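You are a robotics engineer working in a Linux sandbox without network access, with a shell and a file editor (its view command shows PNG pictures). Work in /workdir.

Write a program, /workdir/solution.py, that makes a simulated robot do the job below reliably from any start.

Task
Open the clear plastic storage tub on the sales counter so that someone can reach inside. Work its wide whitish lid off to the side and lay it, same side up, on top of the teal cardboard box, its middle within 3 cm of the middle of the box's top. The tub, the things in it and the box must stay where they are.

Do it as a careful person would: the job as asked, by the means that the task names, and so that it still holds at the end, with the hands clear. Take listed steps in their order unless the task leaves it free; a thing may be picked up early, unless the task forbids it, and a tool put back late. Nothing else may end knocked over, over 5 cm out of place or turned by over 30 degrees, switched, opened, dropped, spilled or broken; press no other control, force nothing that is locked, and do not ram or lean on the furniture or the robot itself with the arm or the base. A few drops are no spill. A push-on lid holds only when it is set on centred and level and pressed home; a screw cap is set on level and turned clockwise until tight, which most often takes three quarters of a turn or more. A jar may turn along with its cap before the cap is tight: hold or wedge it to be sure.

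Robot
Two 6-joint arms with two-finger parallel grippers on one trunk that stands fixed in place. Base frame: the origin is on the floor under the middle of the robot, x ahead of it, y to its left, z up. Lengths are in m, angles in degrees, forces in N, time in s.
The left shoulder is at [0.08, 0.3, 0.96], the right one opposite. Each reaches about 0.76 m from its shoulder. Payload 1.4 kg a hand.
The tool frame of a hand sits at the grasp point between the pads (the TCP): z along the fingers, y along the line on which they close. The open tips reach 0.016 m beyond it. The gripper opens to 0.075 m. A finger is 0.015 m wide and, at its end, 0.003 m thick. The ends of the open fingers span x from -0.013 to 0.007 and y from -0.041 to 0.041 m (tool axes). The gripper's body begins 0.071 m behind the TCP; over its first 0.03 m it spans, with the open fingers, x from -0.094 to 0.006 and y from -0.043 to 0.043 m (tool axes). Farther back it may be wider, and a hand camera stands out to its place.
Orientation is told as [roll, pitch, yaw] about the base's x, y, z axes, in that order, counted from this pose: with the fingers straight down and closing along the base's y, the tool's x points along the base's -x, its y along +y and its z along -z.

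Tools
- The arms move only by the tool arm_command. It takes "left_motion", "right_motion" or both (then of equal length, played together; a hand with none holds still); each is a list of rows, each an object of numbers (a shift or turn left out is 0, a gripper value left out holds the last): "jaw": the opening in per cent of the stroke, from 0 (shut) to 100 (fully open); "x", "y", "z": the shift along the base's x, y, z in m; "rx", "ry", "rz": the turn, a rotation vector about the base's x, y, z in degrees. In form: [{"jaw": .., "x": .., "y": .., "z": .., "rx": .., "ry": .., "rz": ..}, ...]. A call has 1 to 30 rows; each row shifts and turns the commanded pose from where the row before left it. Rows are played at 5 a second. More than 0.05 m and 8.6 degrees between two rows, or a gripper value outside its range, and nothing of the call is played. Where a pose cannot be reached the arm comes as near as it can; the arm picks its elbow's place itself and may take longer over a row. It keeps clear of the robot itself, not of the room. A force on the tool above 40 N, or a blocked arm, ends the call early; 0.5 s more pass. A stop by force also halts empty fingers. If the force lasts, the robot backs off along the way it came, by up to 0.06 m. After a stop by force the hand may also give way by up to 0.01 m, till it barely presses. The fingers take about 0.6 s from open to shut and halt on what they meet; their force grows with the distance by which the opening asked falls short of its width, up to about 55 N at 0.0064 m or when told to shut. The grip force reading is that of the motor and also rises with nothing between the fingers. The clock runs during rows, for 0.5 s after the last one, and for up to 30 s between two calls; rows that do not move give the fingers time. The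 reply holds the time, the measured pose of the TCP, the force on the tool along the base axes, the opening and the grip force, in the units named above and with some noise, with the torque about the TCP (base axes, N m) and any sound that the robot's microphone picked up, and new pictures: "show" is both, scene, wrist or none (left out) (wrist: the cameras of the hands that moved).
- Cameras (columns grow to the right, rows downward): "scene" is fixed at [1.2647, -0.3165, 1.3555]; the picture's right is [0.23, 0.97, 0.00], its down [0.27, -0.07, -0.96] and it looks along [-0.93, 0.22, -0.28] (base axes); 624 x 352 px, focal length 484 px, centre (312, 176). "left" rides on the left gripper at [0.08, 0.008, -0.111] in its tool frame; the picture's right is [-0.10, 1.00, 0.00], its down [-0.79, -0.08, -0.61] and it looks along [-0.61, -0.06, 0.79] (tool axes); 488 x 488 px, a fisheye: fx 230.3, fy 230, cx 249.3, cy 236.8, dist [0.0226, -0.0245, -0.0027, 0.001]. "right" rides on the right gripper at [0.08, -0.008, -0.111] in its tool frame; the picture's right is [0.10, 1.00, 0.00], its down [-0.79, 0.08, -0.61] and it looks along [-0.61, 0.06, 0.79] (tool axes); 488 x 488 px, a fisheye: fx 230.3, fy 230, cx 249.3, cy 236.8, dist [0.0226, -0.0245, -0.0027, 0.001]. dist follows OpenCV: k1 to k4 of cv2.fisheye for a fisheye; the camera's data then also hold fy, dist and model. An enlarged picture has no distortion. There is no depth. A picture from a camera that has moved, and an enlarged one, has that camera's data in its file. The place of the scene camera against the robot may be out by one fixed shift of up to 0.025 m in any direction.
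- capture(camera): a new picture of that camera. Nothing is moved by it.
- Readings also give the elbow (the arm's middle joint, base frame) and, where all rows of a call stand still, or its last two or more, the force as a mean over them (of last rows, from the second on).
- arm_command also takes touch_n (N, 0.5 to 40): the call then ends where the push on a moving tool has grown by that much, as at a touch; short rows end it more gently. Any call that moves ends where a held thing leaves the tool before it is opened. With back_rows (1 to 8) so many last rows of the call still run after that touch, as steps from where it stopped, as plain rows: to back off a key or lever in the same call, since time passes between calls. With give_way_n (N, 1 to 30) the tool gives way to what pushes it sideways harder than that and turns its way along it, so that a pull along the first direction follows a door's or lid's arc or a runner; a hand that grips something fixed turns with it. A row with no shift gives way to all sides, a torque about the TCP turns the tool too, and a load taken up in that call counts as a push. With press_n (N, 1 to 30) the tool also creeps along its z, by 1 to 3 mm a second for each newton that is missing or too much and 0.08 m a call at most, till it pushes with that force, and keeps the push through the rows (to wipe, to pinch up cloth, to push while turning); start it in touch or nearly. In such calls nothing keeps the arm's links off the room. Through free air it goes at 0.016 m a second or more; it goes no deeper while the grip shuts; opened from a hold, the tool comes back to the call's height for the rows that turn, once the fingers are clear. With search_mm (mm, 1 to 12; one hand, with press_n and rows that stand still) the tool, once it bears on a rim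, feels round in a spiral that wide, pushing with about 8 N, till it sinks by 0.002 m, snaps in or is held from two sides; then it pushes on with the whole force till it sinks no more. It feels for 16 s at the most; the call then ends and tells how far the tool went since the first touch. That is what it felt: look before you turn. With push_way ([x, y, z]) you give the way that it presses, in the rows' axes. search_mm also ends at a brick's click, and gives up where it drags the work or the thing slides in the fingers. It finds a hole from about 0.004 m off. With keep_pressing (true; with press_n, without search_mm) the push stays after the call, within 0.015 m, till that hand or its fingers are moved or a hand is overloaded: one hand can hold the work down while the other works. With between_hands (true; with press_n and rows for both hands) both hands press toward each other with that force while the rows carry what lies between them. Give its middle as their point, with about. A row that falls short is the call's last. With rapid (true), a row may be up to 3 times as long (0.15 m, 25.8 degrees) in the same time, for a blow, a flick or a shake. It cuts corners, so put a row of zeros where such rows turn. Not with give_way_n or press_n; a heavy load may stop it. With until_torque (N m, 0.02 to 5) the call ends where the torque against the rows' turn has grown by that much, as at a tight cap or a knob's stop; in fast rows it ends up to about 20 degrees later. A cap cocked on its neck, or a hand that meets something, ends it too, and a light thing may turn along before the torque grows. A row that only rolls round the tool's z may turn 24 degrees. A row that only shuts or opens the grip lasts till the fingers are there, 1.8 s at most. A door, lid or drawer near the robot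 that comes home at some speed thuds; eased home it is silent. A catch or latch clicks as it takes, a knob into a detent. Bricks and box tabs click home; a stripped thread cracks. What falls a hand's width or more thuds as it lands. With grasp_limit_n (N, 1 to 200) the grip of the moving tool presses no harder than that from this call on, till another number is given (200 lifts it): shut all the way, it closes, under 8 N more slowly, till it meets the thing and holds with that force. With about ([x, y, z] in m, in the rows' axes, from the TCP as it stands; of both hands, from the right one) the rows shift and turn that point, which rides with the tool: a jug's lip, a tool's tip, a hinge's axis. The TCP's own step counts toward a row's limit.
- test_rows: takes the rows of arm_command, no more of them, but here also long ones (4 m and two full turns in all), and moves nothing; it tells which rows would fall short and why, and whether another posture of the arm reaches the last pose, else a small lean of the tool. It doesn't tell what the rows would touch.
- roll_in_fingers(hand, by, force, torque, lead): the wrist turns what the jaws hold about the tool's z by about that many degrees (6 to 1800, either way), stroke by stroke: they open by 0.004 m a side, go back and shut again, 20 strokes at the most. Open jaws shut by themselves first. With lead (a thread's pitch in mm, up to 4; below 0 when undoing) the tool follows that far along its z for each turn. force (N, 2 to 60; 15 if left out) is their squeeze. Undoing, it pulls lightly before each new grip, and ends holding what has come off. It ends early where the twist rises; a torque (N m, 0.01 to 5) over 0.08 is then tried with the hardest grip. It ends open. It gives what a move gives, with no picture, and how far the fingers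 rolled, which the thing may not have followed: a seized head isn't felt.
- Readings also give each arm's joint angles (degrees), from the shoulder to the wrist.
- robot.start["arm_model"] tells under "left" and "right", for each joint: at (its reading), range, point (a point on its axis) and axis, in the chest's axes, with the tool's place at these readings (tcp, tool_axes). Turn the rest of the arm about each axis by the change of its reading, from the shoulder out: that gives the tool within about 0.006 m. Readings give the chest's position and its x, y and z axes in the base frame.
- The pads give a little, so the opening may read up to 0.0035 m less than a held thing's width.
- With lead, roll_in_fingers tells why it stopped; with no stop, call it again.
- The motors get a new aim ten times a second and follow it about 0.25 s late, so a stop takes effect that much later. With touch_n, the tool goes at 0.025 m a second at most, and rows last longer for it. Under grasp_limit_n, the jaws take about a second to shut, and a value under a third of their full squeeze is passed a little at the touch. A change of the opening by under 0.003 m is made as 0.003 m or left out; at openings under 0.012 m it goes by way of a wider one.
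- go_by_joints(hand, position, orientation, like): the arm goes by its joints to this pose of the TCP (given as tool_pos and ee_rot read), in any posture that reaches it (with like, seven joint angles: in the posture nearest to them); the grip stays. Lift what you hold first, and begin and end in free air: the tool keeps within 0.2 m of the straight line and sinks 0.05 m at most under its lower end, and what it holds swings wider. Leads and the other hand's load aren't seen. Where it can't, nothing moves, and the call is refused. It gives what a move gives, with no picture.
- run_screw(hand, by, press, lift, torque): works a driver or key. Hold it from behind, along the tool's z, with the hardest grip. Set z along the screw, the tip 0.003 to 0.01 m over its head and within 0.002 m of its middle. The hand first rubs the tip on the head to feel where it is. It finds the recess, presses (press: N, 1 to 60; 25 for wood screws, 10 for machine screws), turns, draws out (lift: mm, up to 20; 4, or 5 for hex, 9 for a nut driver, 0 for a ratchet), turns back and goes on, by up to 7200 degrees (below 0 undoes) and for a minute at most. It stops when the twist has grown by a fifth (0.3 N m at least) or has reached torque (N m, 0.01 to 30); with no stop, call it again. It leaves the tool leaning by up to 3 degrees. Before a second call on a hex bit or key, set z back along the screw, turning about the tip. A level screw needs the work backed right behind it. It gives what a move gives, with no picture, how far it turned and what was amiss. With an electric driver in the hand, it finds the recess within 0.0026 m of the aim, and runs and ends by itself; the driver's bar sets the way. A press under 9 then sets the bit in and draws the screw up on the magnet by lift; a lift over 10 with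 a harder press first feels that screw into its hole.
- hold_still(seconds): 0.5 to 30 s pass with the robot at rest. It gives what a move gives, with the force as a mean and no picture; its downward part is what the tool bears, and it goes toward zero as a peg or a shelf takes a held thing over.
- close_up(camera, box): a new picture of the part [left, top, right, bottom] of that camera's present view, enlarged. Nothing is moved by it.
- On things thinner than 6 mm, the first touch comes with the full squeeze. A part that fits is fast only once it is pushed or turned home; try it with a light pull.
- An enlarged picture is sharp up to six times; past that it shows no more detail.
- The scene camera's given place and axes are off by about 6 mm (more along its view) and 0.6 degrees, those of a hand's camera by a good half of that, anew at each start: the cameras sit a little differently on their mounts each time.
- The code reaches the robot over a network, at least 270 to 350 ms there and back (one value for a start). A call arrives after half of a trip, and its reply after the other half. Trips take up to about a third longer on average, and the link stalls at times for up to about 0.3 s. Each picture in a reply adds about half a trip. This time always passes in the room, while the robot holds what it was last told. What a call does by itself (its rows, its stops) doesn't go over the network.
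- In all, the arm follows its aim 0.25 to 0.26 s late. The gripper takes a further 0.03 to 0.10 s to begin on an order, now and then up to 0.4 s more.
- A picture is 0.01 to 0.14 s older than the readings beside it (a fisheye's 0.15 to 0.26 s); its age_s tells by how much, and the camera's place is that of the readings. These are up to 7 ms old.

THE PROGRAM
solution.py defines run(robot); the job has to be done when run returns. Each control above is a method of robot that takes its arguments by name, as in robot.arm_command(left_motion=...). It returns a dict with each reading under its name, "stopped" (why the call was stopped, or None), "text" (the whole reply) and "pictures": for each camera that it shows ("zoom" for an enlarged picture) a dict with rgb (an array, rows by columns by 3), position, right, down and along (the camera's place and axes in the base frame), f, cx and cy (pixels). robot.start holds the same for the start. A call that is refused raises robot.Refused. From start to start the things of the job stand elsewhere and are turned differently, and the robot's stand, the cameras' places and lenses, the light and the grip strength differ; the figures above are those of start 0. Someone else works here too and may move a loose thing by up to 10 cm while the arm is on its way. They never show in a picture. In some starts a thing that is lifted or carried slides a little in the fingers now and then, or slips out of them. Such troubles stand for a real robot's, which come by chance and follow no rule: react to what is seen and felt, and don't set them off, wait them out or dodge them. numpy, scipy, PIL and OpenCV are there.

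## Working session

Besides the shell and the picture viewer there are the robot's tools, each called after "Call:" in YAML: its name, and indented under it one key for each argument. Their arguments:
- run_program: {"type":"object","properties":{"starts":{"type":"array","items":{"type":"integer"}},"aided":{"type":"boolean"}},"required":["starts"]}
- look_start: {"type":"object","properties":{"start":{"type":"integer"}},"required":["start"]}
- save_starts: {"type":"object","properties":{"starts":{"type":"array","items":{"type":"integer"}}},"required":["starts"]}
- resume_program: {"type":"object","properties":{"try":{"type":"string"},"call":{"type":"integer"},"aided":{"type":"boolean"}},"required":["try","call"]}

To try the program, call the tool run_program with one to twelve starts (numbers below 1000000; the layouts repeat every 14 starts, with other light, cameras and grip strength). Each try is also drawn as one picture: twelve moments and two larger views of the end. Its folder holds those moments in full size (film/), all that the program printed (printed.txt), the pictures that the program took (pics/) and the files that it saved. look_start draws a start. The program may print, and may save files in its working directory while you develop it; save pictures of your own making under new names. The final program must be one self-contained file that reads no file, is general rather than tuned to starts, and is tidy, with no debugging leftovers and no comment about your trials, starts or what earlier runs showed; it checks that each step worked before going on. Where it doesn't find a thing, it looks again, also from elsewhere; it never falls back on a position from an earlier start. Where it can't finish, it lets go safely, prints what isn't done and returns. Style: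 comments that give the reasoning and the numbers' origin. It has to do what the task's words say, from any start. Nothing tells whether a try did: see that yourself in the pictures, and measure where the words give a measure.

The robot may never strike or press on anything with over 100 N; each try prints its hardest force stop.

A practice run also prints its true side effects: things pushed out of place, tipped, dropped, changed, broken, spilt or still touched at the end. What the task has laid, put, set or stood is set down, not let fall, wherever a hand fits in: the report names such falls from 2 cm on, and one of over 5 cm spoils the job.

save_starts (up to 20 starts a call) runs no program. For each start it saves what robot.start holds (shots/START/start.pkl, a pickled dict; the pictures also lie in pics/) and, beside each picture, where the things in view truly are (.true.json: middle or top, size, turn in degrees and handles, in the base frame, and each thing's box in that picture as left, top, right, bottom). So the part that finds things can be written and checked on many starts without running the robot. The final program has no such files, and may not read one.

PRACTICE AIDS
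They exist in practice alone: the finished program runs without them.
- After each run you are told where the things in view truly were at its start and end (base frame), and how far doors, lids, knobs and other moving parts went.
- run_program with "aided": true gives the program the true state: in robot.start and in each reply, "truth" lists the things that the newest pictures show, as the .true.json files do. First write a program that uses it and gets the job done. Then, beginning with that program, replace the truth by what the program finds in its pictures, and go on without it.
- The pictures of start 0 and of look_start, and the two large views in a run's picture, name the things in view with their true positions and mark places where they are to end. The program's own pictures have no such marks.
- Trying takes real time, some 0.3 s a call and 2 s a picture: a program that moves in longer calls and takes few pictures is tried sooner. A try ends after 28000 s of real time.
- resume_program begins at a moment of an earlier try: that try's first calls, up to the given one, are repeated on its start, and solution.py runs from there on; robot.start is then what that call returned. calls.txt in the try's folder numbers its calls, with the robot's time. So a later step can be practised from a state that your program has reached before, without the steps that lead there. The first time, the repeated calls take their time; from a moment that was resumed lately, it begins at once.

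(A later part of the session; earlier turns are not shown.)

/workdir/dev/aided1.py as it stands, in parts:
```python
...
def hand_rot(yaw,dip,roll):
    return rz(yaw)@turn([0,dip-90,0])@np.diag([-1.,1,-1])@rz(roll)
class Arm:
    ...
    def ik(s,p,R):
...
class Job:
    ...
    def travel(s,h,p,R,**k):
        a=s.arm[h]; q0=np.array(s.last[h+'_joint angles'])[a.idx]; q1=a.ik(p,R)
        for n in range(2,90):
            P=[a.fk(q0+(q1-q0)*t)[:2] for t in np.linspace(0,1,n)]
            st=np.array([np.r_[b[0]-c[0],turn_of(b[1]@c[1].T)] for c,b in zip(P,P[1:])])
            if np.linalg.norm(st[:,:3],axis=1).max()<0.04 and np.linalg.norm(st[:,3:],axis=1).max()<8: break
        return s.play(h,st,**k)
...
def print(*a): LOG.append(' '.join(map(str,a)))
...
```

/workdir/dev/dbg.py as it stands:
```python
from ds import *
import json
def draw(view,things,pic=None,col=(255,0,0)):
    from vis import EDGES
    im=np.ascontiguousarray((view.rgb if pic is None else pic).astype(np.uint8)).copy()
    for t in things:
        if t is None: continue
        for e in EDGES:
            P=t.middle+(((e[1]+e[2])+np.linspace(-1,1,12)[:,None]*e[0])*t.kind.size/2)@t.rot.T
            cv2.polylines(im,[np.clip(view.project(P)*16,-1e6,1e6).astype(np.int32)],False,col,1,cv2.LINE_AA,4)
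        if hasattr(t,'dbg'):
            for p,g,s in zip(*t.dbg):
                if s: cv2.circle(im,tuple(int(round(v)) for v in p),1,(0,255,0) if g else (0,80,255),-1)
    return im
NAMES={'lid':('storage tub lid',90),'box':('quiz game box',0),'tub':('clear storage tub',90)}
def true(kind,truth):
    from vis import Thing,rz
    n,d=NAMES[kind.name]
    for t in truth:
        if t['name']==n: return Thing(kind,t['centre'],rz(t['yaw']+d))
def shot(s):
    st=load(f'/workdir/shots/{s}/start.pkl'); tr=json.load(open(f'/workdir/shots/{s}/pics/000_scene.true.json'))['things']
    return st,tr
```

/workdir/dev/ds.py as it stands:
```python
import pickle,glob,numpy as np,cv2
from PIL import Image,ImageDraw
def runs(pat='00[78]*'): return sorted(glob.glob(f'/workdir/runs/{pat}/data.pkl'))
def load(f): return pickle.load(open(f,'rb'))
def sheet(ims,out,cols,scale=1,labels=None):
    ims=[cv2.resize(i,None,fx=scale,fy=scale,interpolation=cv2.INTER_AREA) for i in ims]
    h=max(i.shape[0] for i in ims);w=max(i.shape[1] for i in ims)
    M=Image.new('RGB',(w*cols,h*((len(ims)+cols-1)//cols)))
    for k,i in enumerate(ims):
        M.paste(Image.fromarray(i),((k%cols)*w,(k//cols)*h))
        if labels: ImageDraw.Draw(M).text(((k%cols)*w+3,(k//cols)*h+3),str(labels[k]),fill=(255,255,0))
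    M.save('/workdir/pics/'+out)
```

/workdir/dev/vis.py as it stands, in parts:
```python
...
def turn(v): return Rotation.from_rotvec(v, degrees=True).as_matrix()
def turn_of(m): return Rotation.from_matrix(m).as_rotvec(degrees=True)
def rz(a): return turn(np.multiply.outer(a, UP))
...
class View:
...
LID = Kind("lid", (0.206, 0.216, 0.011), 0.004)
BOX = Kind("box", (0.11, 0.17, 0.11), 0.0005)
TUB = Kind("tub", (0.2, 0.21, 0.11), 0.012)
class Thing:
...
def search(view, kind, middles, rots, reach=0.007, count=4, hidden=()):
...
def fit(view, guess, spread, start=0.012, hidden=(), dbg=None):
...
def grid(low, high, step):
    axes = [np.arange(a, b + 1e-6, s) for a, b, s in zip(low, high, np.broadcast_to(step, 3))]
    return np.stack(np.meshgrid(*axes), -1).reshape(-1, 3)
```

View /workdir/pics/above.png

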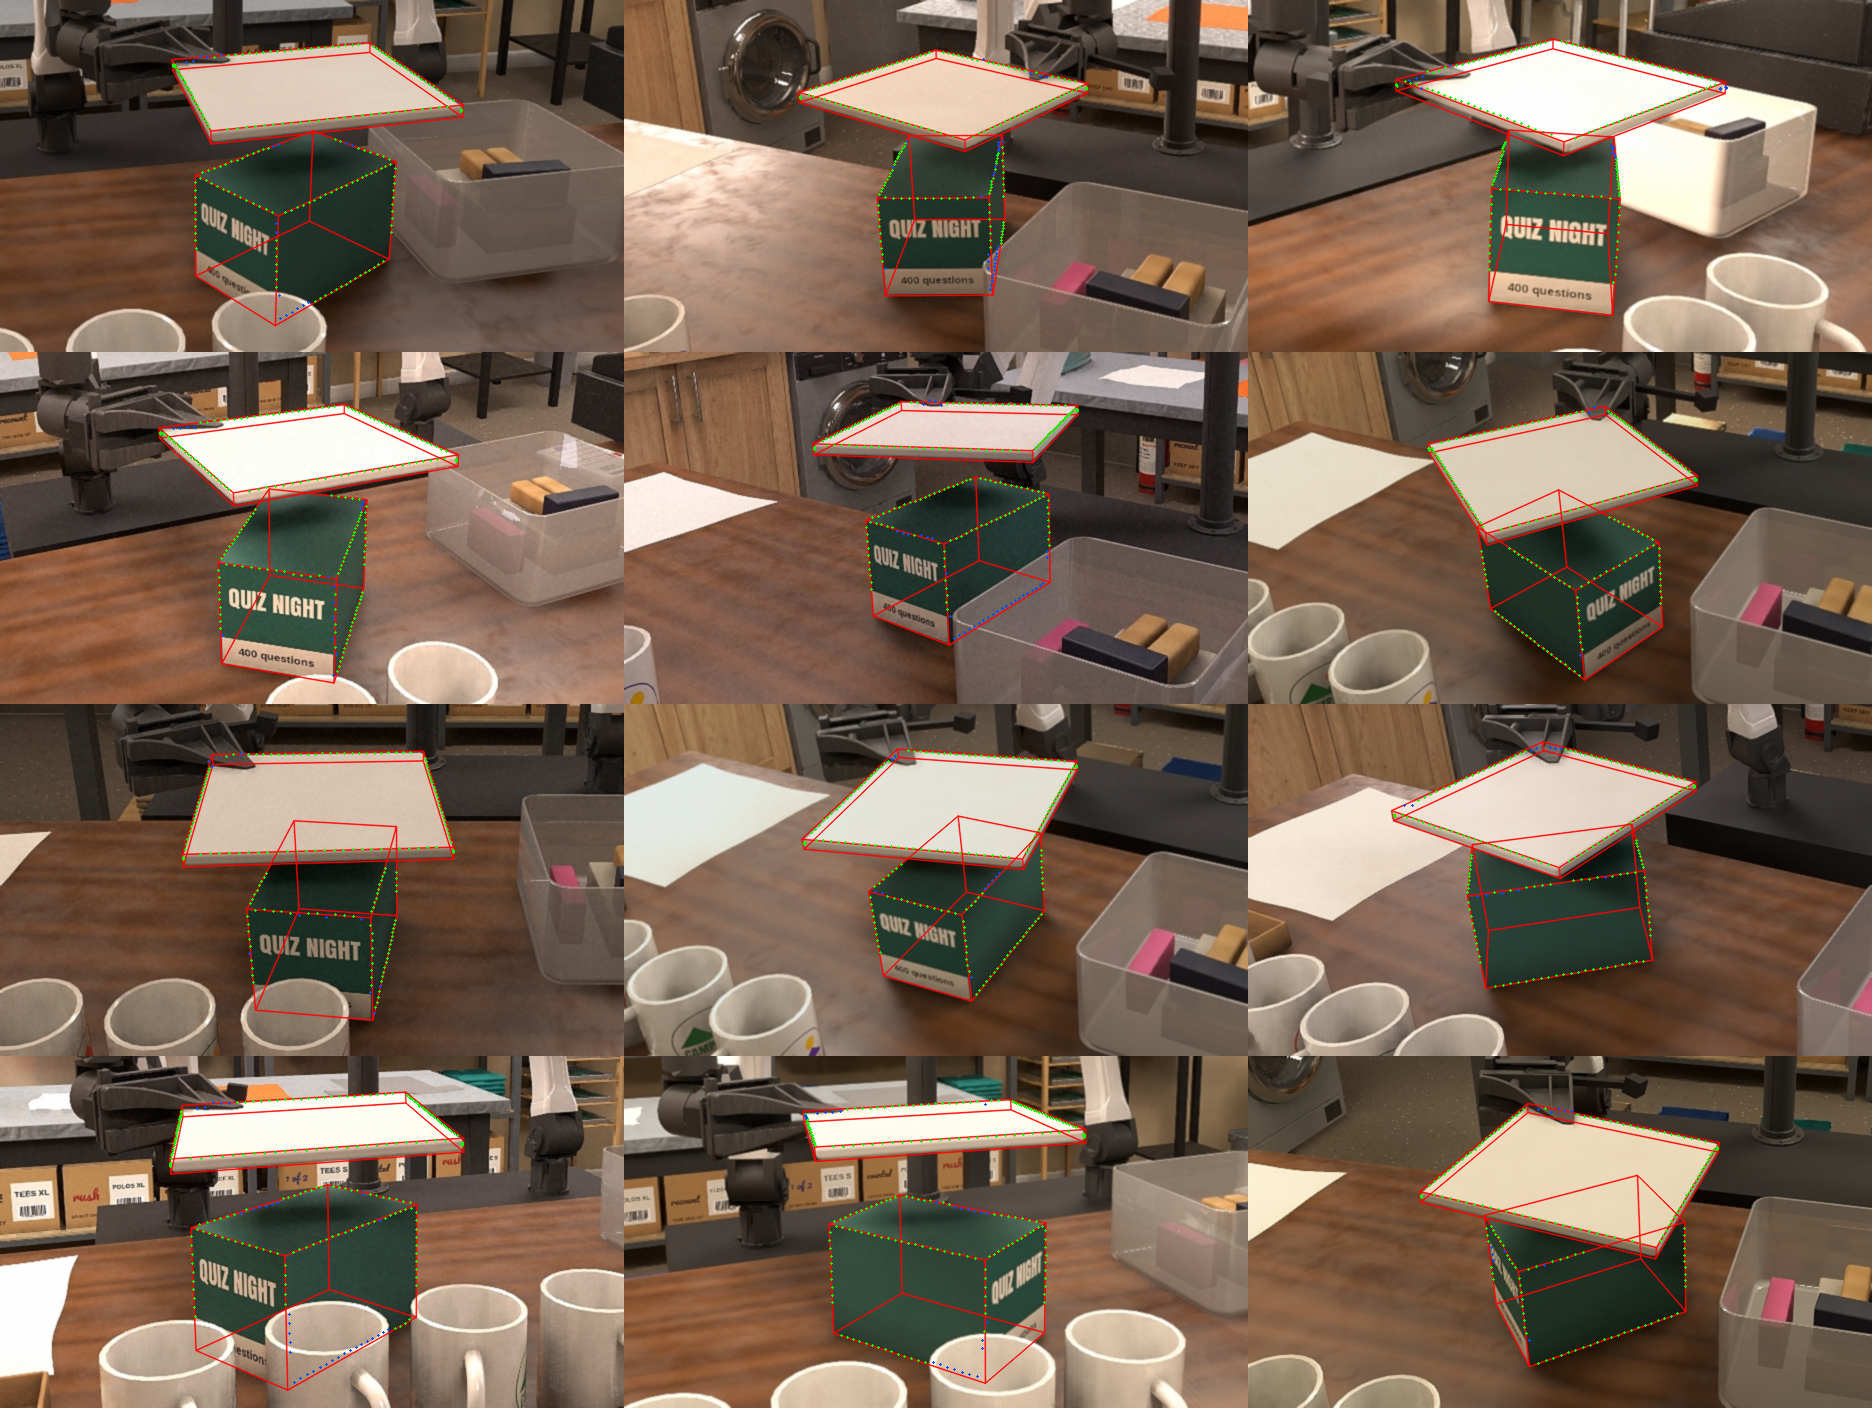

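View /workdir/pics/end.png

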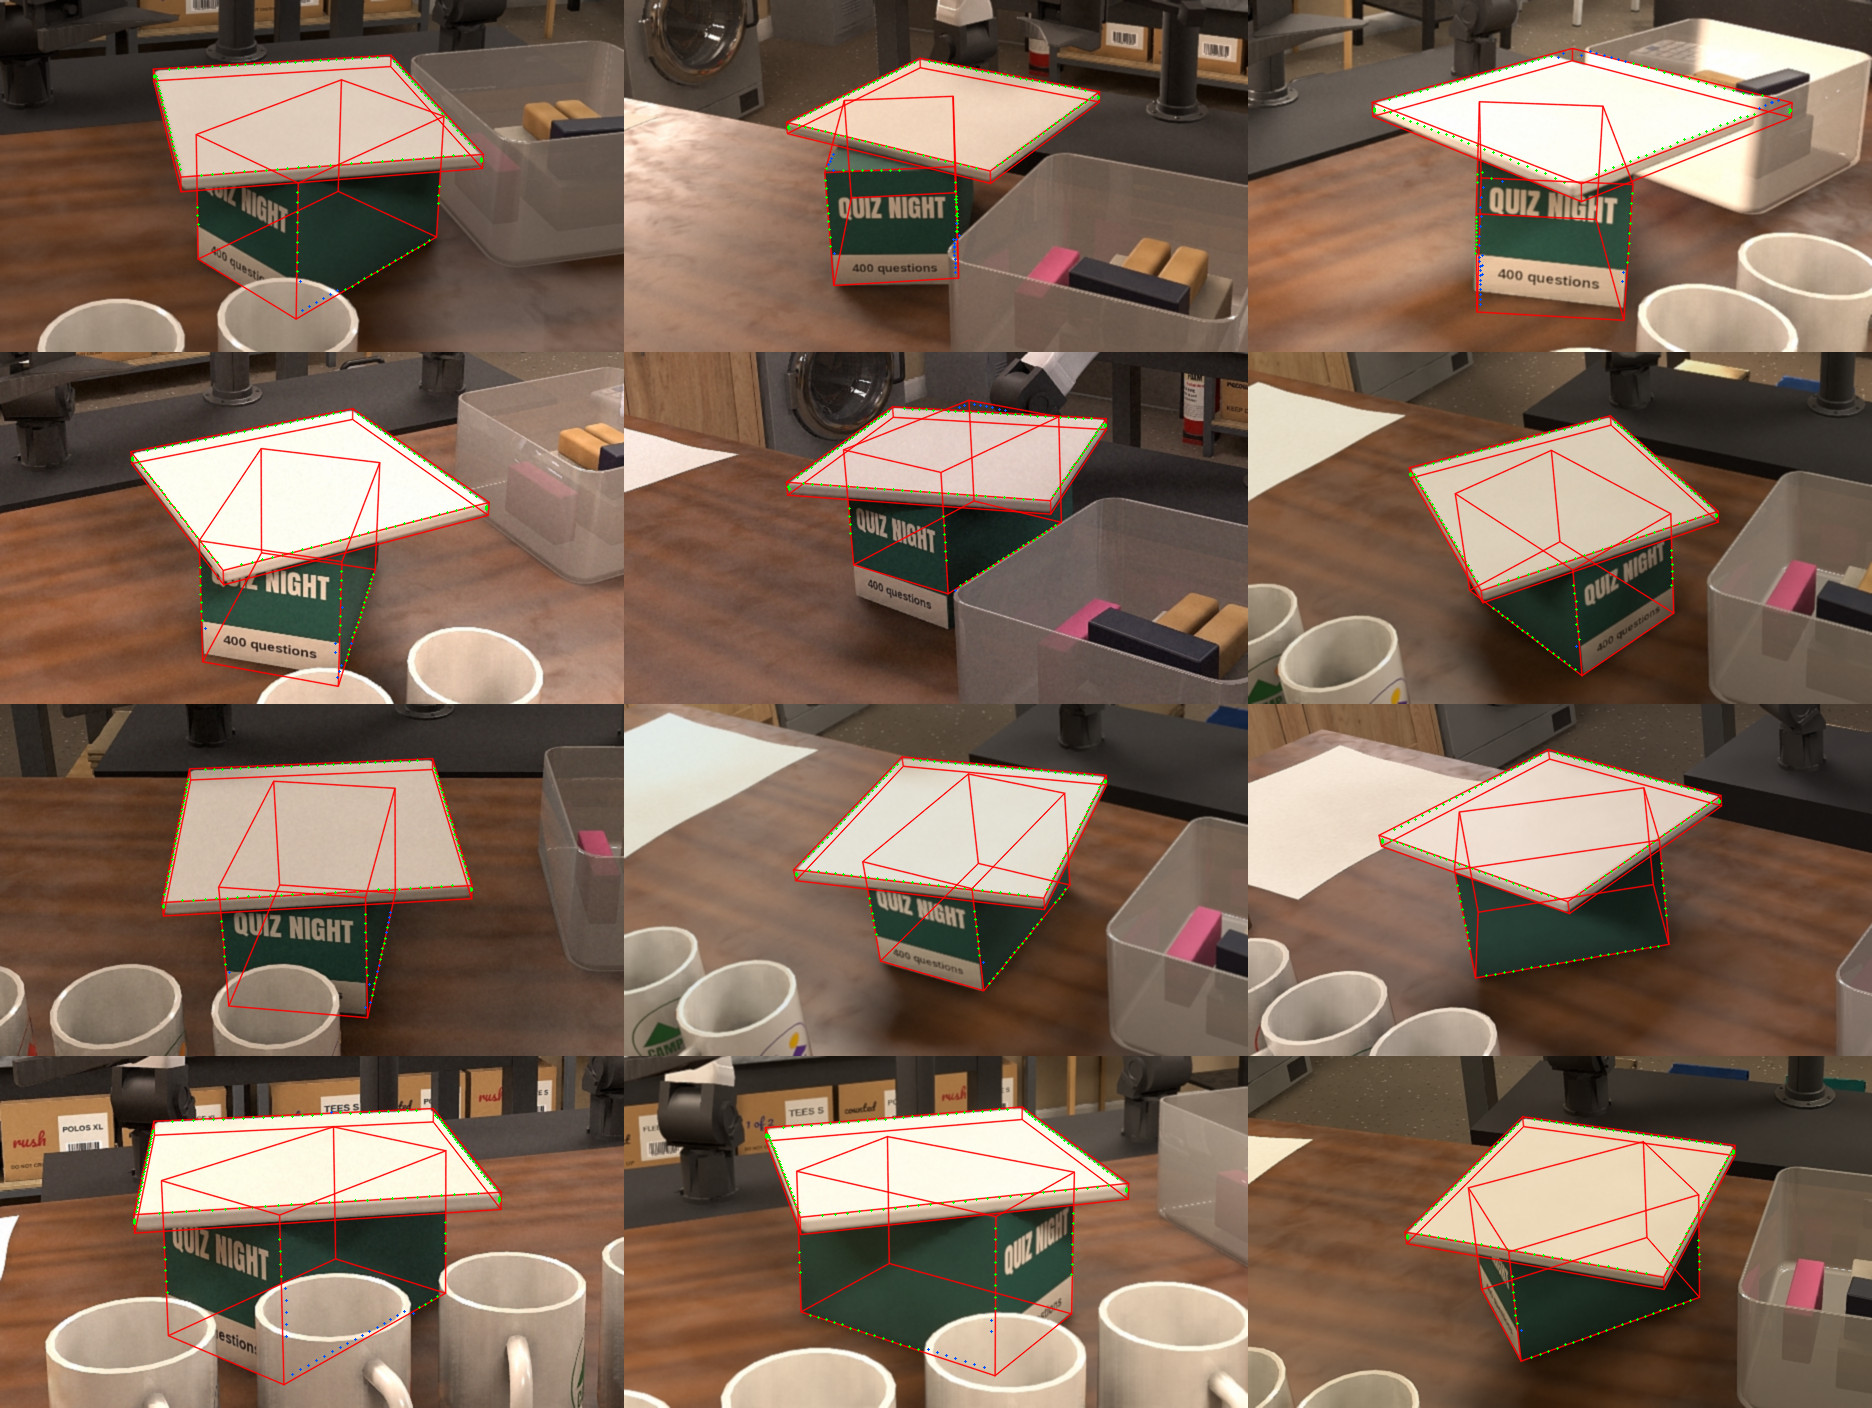

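View /workdir/pics/lid2.png

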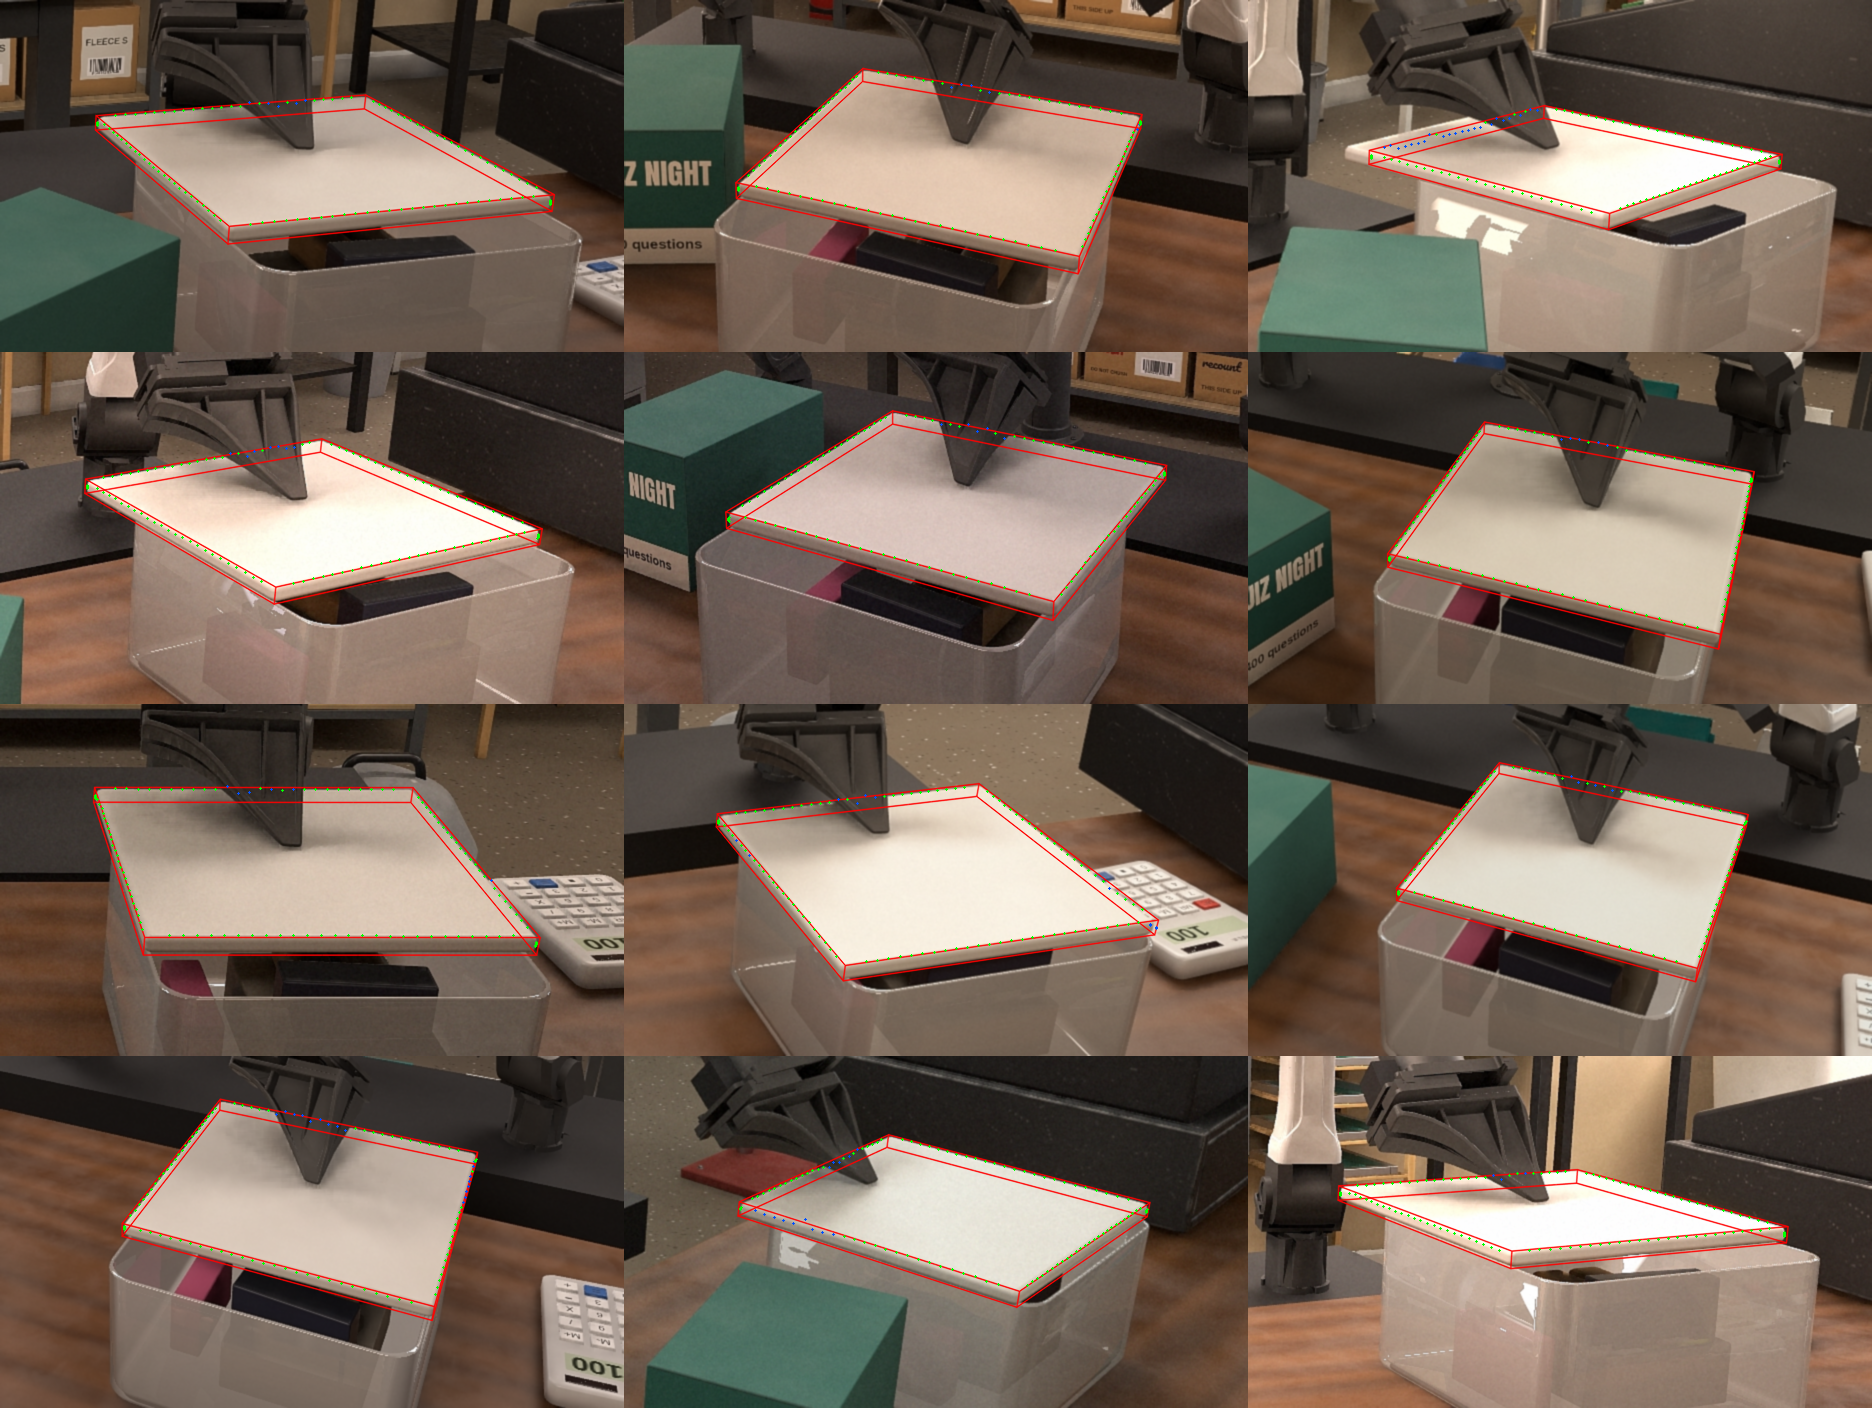

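```bash
cd /workdir/dev && sed -i 's/BOX = Kind("box", (0.11, 0.17, 0.11), 0.0005)/BOX = Kind("box", (0.11, 0.17, 0.11), 0.0015)/' vis.py && cat > t8.py <<'E'
from vis import *
from dbg import *
import time,sys
from multiprocessing import Pool
np.set_printoptions(precision=0,suppress=True,linewidth=200)
rng=np.random.default_rng(0)
def near(v,T,spread,hidden=()):
    m=T.middle+rng.uniform(-.02,.02,3)
    G=grid(m-0.05,m+0.05,0.01)
    tilts=[(0,0,0),(4,0,0),(-4,0,0),(0,4,0),(0,-4,0)]
    c=search(v,T.kind,G,[turn(t)@r for t in tilts for r in rz(T.yaw+rng.uniform(-1,1)+np.array([-5,0,5.]))],0.007,3,hidden)
    f=[fit(v,g,spread,hidden=hidden) for g in c]
    return max(f,key=lambda t:t.score) if f else Thing(T.kind,[0,0,0],np.eye(3))
def one(f):
    ims={}
    txt=f.split('/')[3][4:]
    for tag,r in load(f):
        if tag in('lhover','rhover','rlow'):
            h='left' if tag[0]=='l' else 'right'
            v=View(r['pictures'][h]); T=true(LID,r['truth']); t0=time.time()
            l=near(v,T,[.05,.05,.05,5,5,5])
            E=T.rot@l.rot.T; tcp=np.array(r[h+'_tool_pos'])
            truetcp=T.middle+E@(tcp-l.middle)
            txt+=f' | {tag} {(truetcp-tcp)*1000} rot{turn_of(E)} {l.score:.2f} sd{l.sd[:3]*1000} {time.time()-t0:.1f}s'
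            ims[tag]=draw(v,[l])
    return txt,ims
res=Pool(2).map(one,runs())
for t,_ in res: print(t)
for tag in ('lhover','rhover','rlow'):
    sheet([i[tag] for _,i in res if tag in i][:12],tag+'.png',4)
E
python3 t8.py
```

```text
start0 | lhover [ 0. 10. -3.] rot[-1.  2.  1.] 0.95 sd[0. 0. 1.] 0.3s | rhover [-0. -1.  5.] rot[ 1.  0. -1.] 0.94 sd[2. 0. 1.] 0.2s | rlow [-3. -1.  7.] rot[ 1.  0. -1.] 0.89 sd[1. 1. 0.] 0.1s
start7 | lhover [-1. 11.  0.] rot[-3.  2.  3.] 0.97 sd[0. 0. 1.] 0.2s | rhover [ 8.  1. -3.] rot[-4.  1. -2.] 0.85 sd[3. 1. 1.] 0.2s | rlow [-37. -29.  21.] rot[-1.  2.  3.] 0.62 sd[3. 0. 1.] 0.1s
start1 | lhover [4. 1. 8.] rot[ 6.  0. -2.] 0.91 sd[0. 0. 1.] 0.3s | rhover [-4.  3. -7.] rot[1. 2. 0.] 0.94 sd[1. 0. 0.] 0.2s | rlow [-5.  2. -7.] rot[1. 1. 1.] 0.98 sd[1. 0. 0.] 0.2s
start10 | lhover [  5.  -2. -15.] rot[ 0.  3. -0.] 0.94 sd[0. 0. 1.] 0.3s | rhover [-1. -7.  2.] rot[-2. -0. -2.] 0.79 sd[2. 0. 1.] 0.2s | rlow [-10.  -2.   5.] rot[-1. -2. -1.] 1.00 sd[1. 0. 0.] 0.1s
start11 | lhover [ 1. -3. -7.] rot[1. 2. 1.] 0.90 sd[0. 0. 1.] 0.2s | rhover [-15.   9.  17.] rot[ 0.  1. -2.] 0.78 sd[4. 2. 2.] 0.2s | rlow [1. 7. 5.] rot[ 2. -1. -3.] 0.75 sd[2. 1. 0.] 0.1s
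start12 | lhover [ -8.   7. -12.] rot[-5.  4.  5.] 0.95 sd[0. 0. 1.] 0.3s | rhover [-0. -2.  3.] rot[1. 1. 0.] 0.89 sd[1. 1. 1.] 0.2s | rlow [-9.  1.  4.] rot[ 0. -1. -1.] 0.85 sd[1. 1. 1.] 0.1s
start13 | lhover [-1. -2.  4.] rot[ 0. -1.  2.] 0.97 sd[0. 0. 1.] 0.2s | rhover [  5.   1. -18.] rot[-4.  0. -0.] 1.00 sd[2. 0. 0.] 0.2s | rlow [ -3.   3. -16.] rot[-4. -0. -0.] 0.91 sd[1. 0. 0.] 0.2s
start2 | lhover [-8.  1. 11.] rot[ 0. -3. -0.] 0.97 sd[0. 0. 1.] 0.2s
start3 | lhover [-4.  3.  1.] rot[-0. -0.  3.] 0.96 sd[0. 0. 1.] 0.2s | rhover [ 12.  -8. -13.] rot[-3.  1.  1.] 1.00 sd[2. 0. 1.] 0.2s | rlow [-1. 18. -6.] rot[-4.  1. -4.] 0.73 sd[1. 1. 0.] 0.2s
start4 | lhover [  2.   1. -12.] rot[ 5.  2. -0.] 0.89 sd[0. 0. 1.] 0.3s | rhover [ 11.  -9. -19.] rot[-5.  1.  2.] 0.97 sd[1. 0. 0.] 0.2s | rlow [ 12.  -7. -13.] rot[-4.  0.  2.] 0.76 sd[2. 1. 0.] 0.1s
start5 | lhover [-9. -1. 17.] rot[ 0. -4.  0.] 0.99 sd[0. 0. 1.] 0.2s
start6 | lhover [-1. -0. -2.] rot[ 2.  1. -0.] 0.95 sd[0. 0. 1.] 0.2s | rhover [  8. -11.  -6.] rot[-0.  2. -1.] 0.79 sd[2. 0. 1.] 0.2s | rlow [ 27.  58. -12.] rot[ -2.  -2. -10.] 0.74 sd[0. 0. 0.] 0.2s
start8 | lhover [-6.  6. -8.] rot[-1.  2.  2.] 0.95 sd[0. 0. 1.] 0.2s | rhover [ 1. -8.  7.] rot[ 1. -0.  0.] 0.95 sd[1. 1. 1.] 0.1s | rlow [-14.   4.  15.] rot[ 2. -2. -0.] 0.98 sd[1. 1. 0.] 0.1s
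start9 | lhover [-6.  4. -4.] rot[-1.  1.  2.] 0.95 sd[0. 0. 1.] 0.2s | rhover [-10.   5.  -5.] rot[-10.  -1.  -3.] 0.77 sd[8. 0. 4.] 0.1s | rlow [-22.  20.  -9.] rot[-9. -2. -9.] 0.86 sd[1. 1. 0.] 0.2s
```

View /workdir/pics/rhover.png

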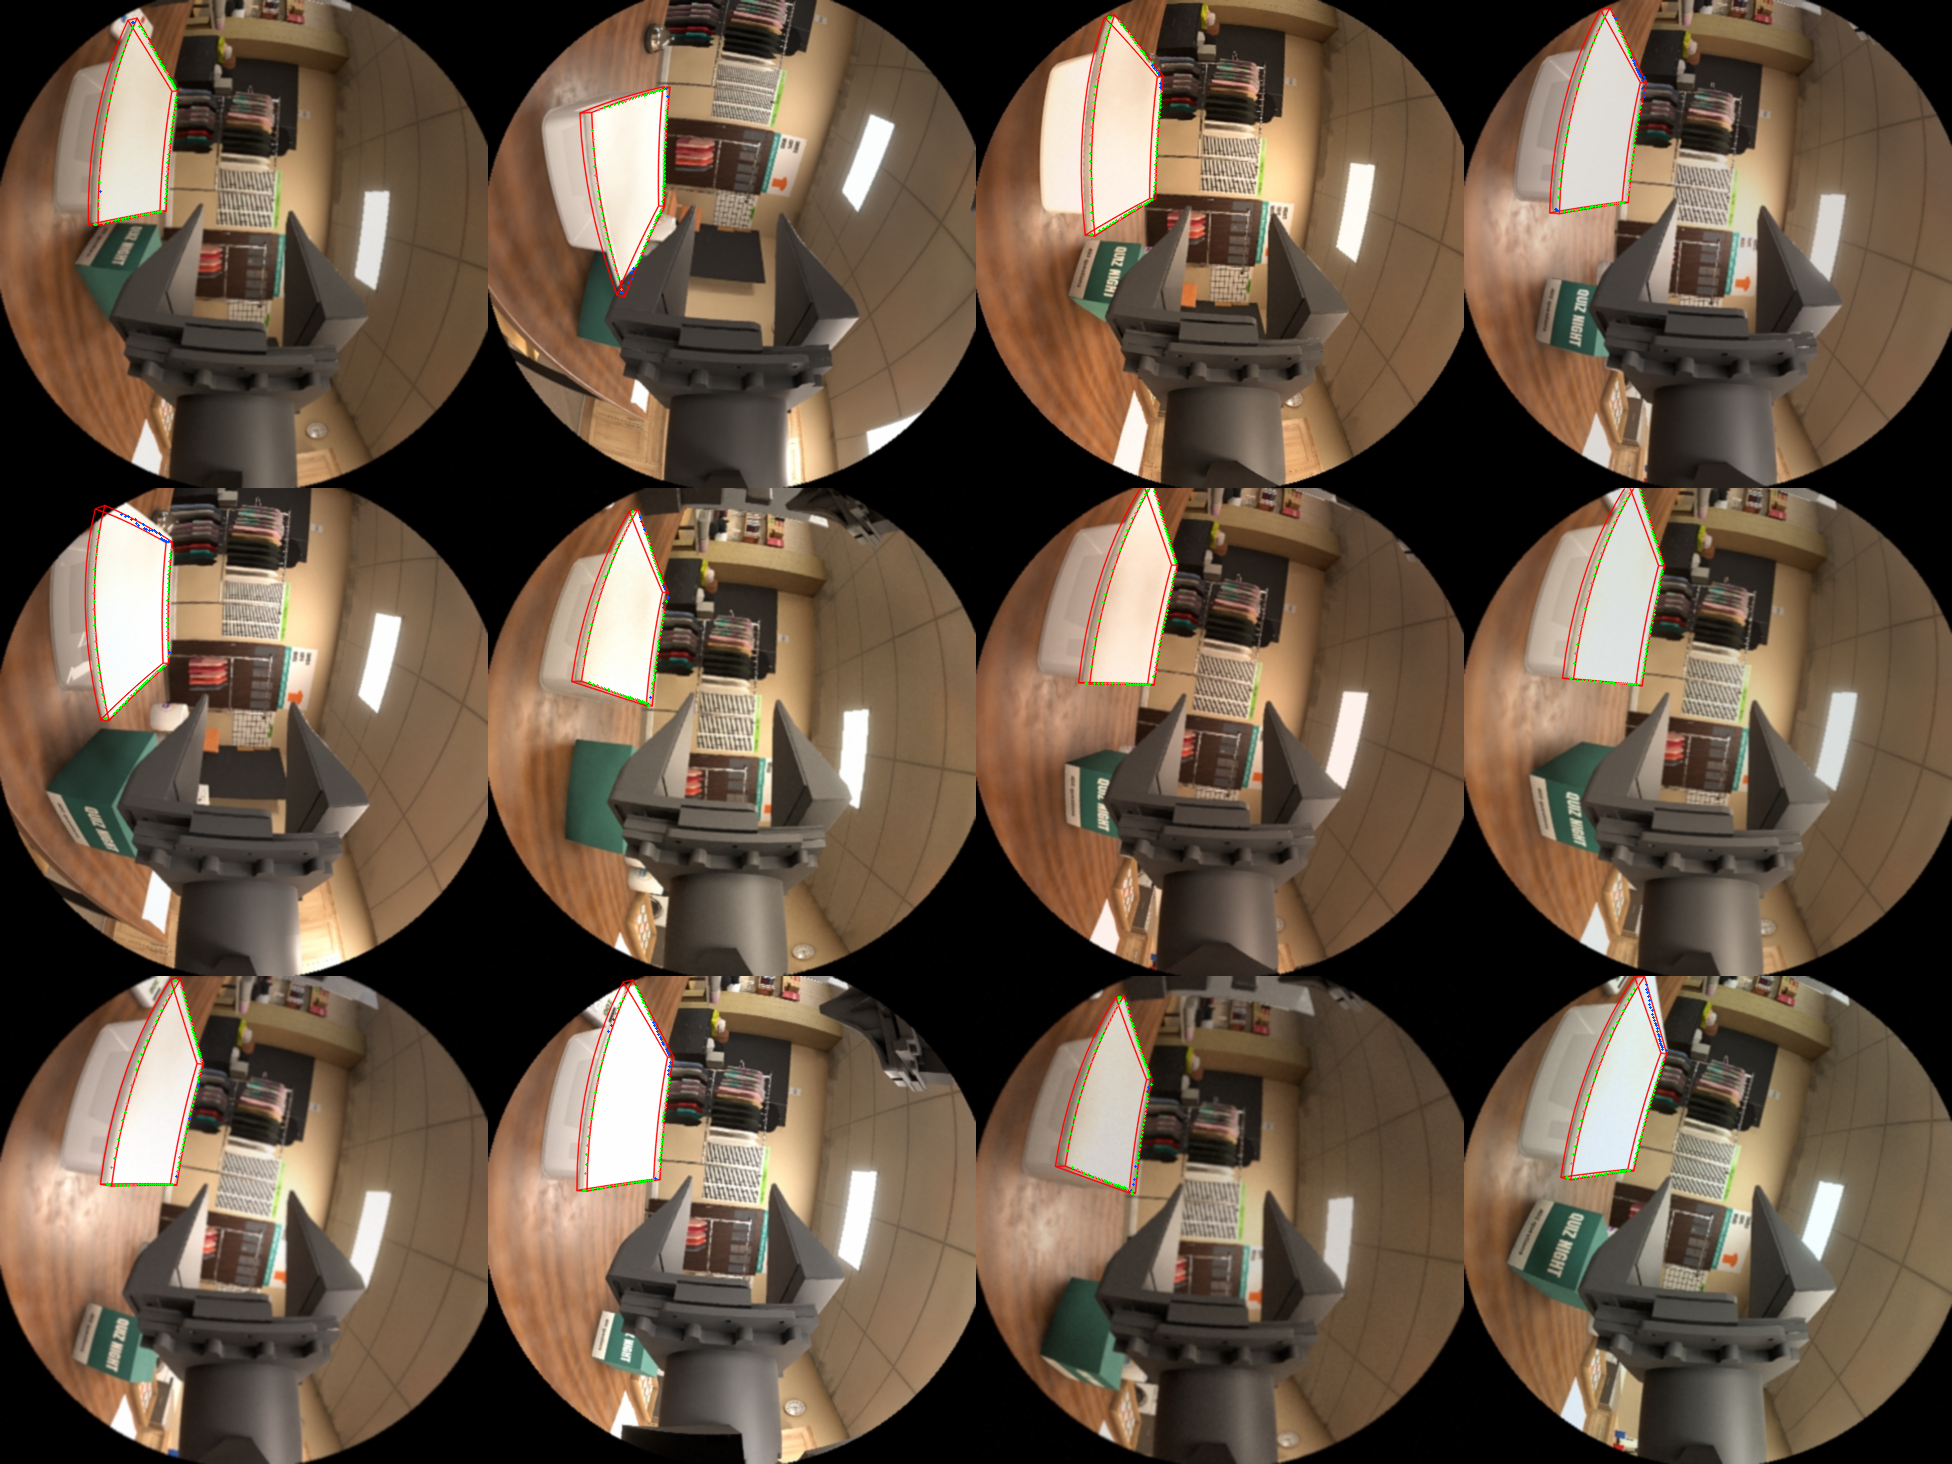

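```bash
cd /workdir && cat > dev/e4.py <<'E'
def do(s):
    L='left';H='right'
    lid=s.lid()
    s.travel(L,np.array([0.25,0.45,1.2]),hand_rot(20,70,0),tag='park')
    s.travel(H,np.array([0.30,-0.40,1.16]),hand_rot(-10,50,20),jaw=70,tag='rise')
    for yaw,dip,roll,d in [(25,40,90,(-0.10,-0.05,0.14)),(25,20,90,(-0.11,-0.05,0.16)),(25,0,90,(-0.13,-0.05,0.16)),(5,20,90,(-0.11,-0.05,0.16)),(5,45,90,(-0.09,-0.05,0.14)),(45,50,90,(-0.09,-0.06,0.13)),(45,15,90,(-0.11,-0.08,0.16)),(45,45,30,(-0.14,-0.12,0.12)),(25,25,60,(-0.13,-0.07,0.14)),(25,0,90,(-0.17,-0.07,0.12))]:
        p=lid.c+d; R=hand_rot(yaw,dip,roll)
        if s.arm[H].ik(p,R) is None: continue
        s.travel(H,p,R,tag='go')
        l=s.last; r=s.r.capture(camera=H); s.data.append((f'{yaw}_{dip}_{roll}',{**l,**r}))
Job.do=do
E
cat dev/aided1.py dev/e4.py > solution.py
```

```text
(no output)
```

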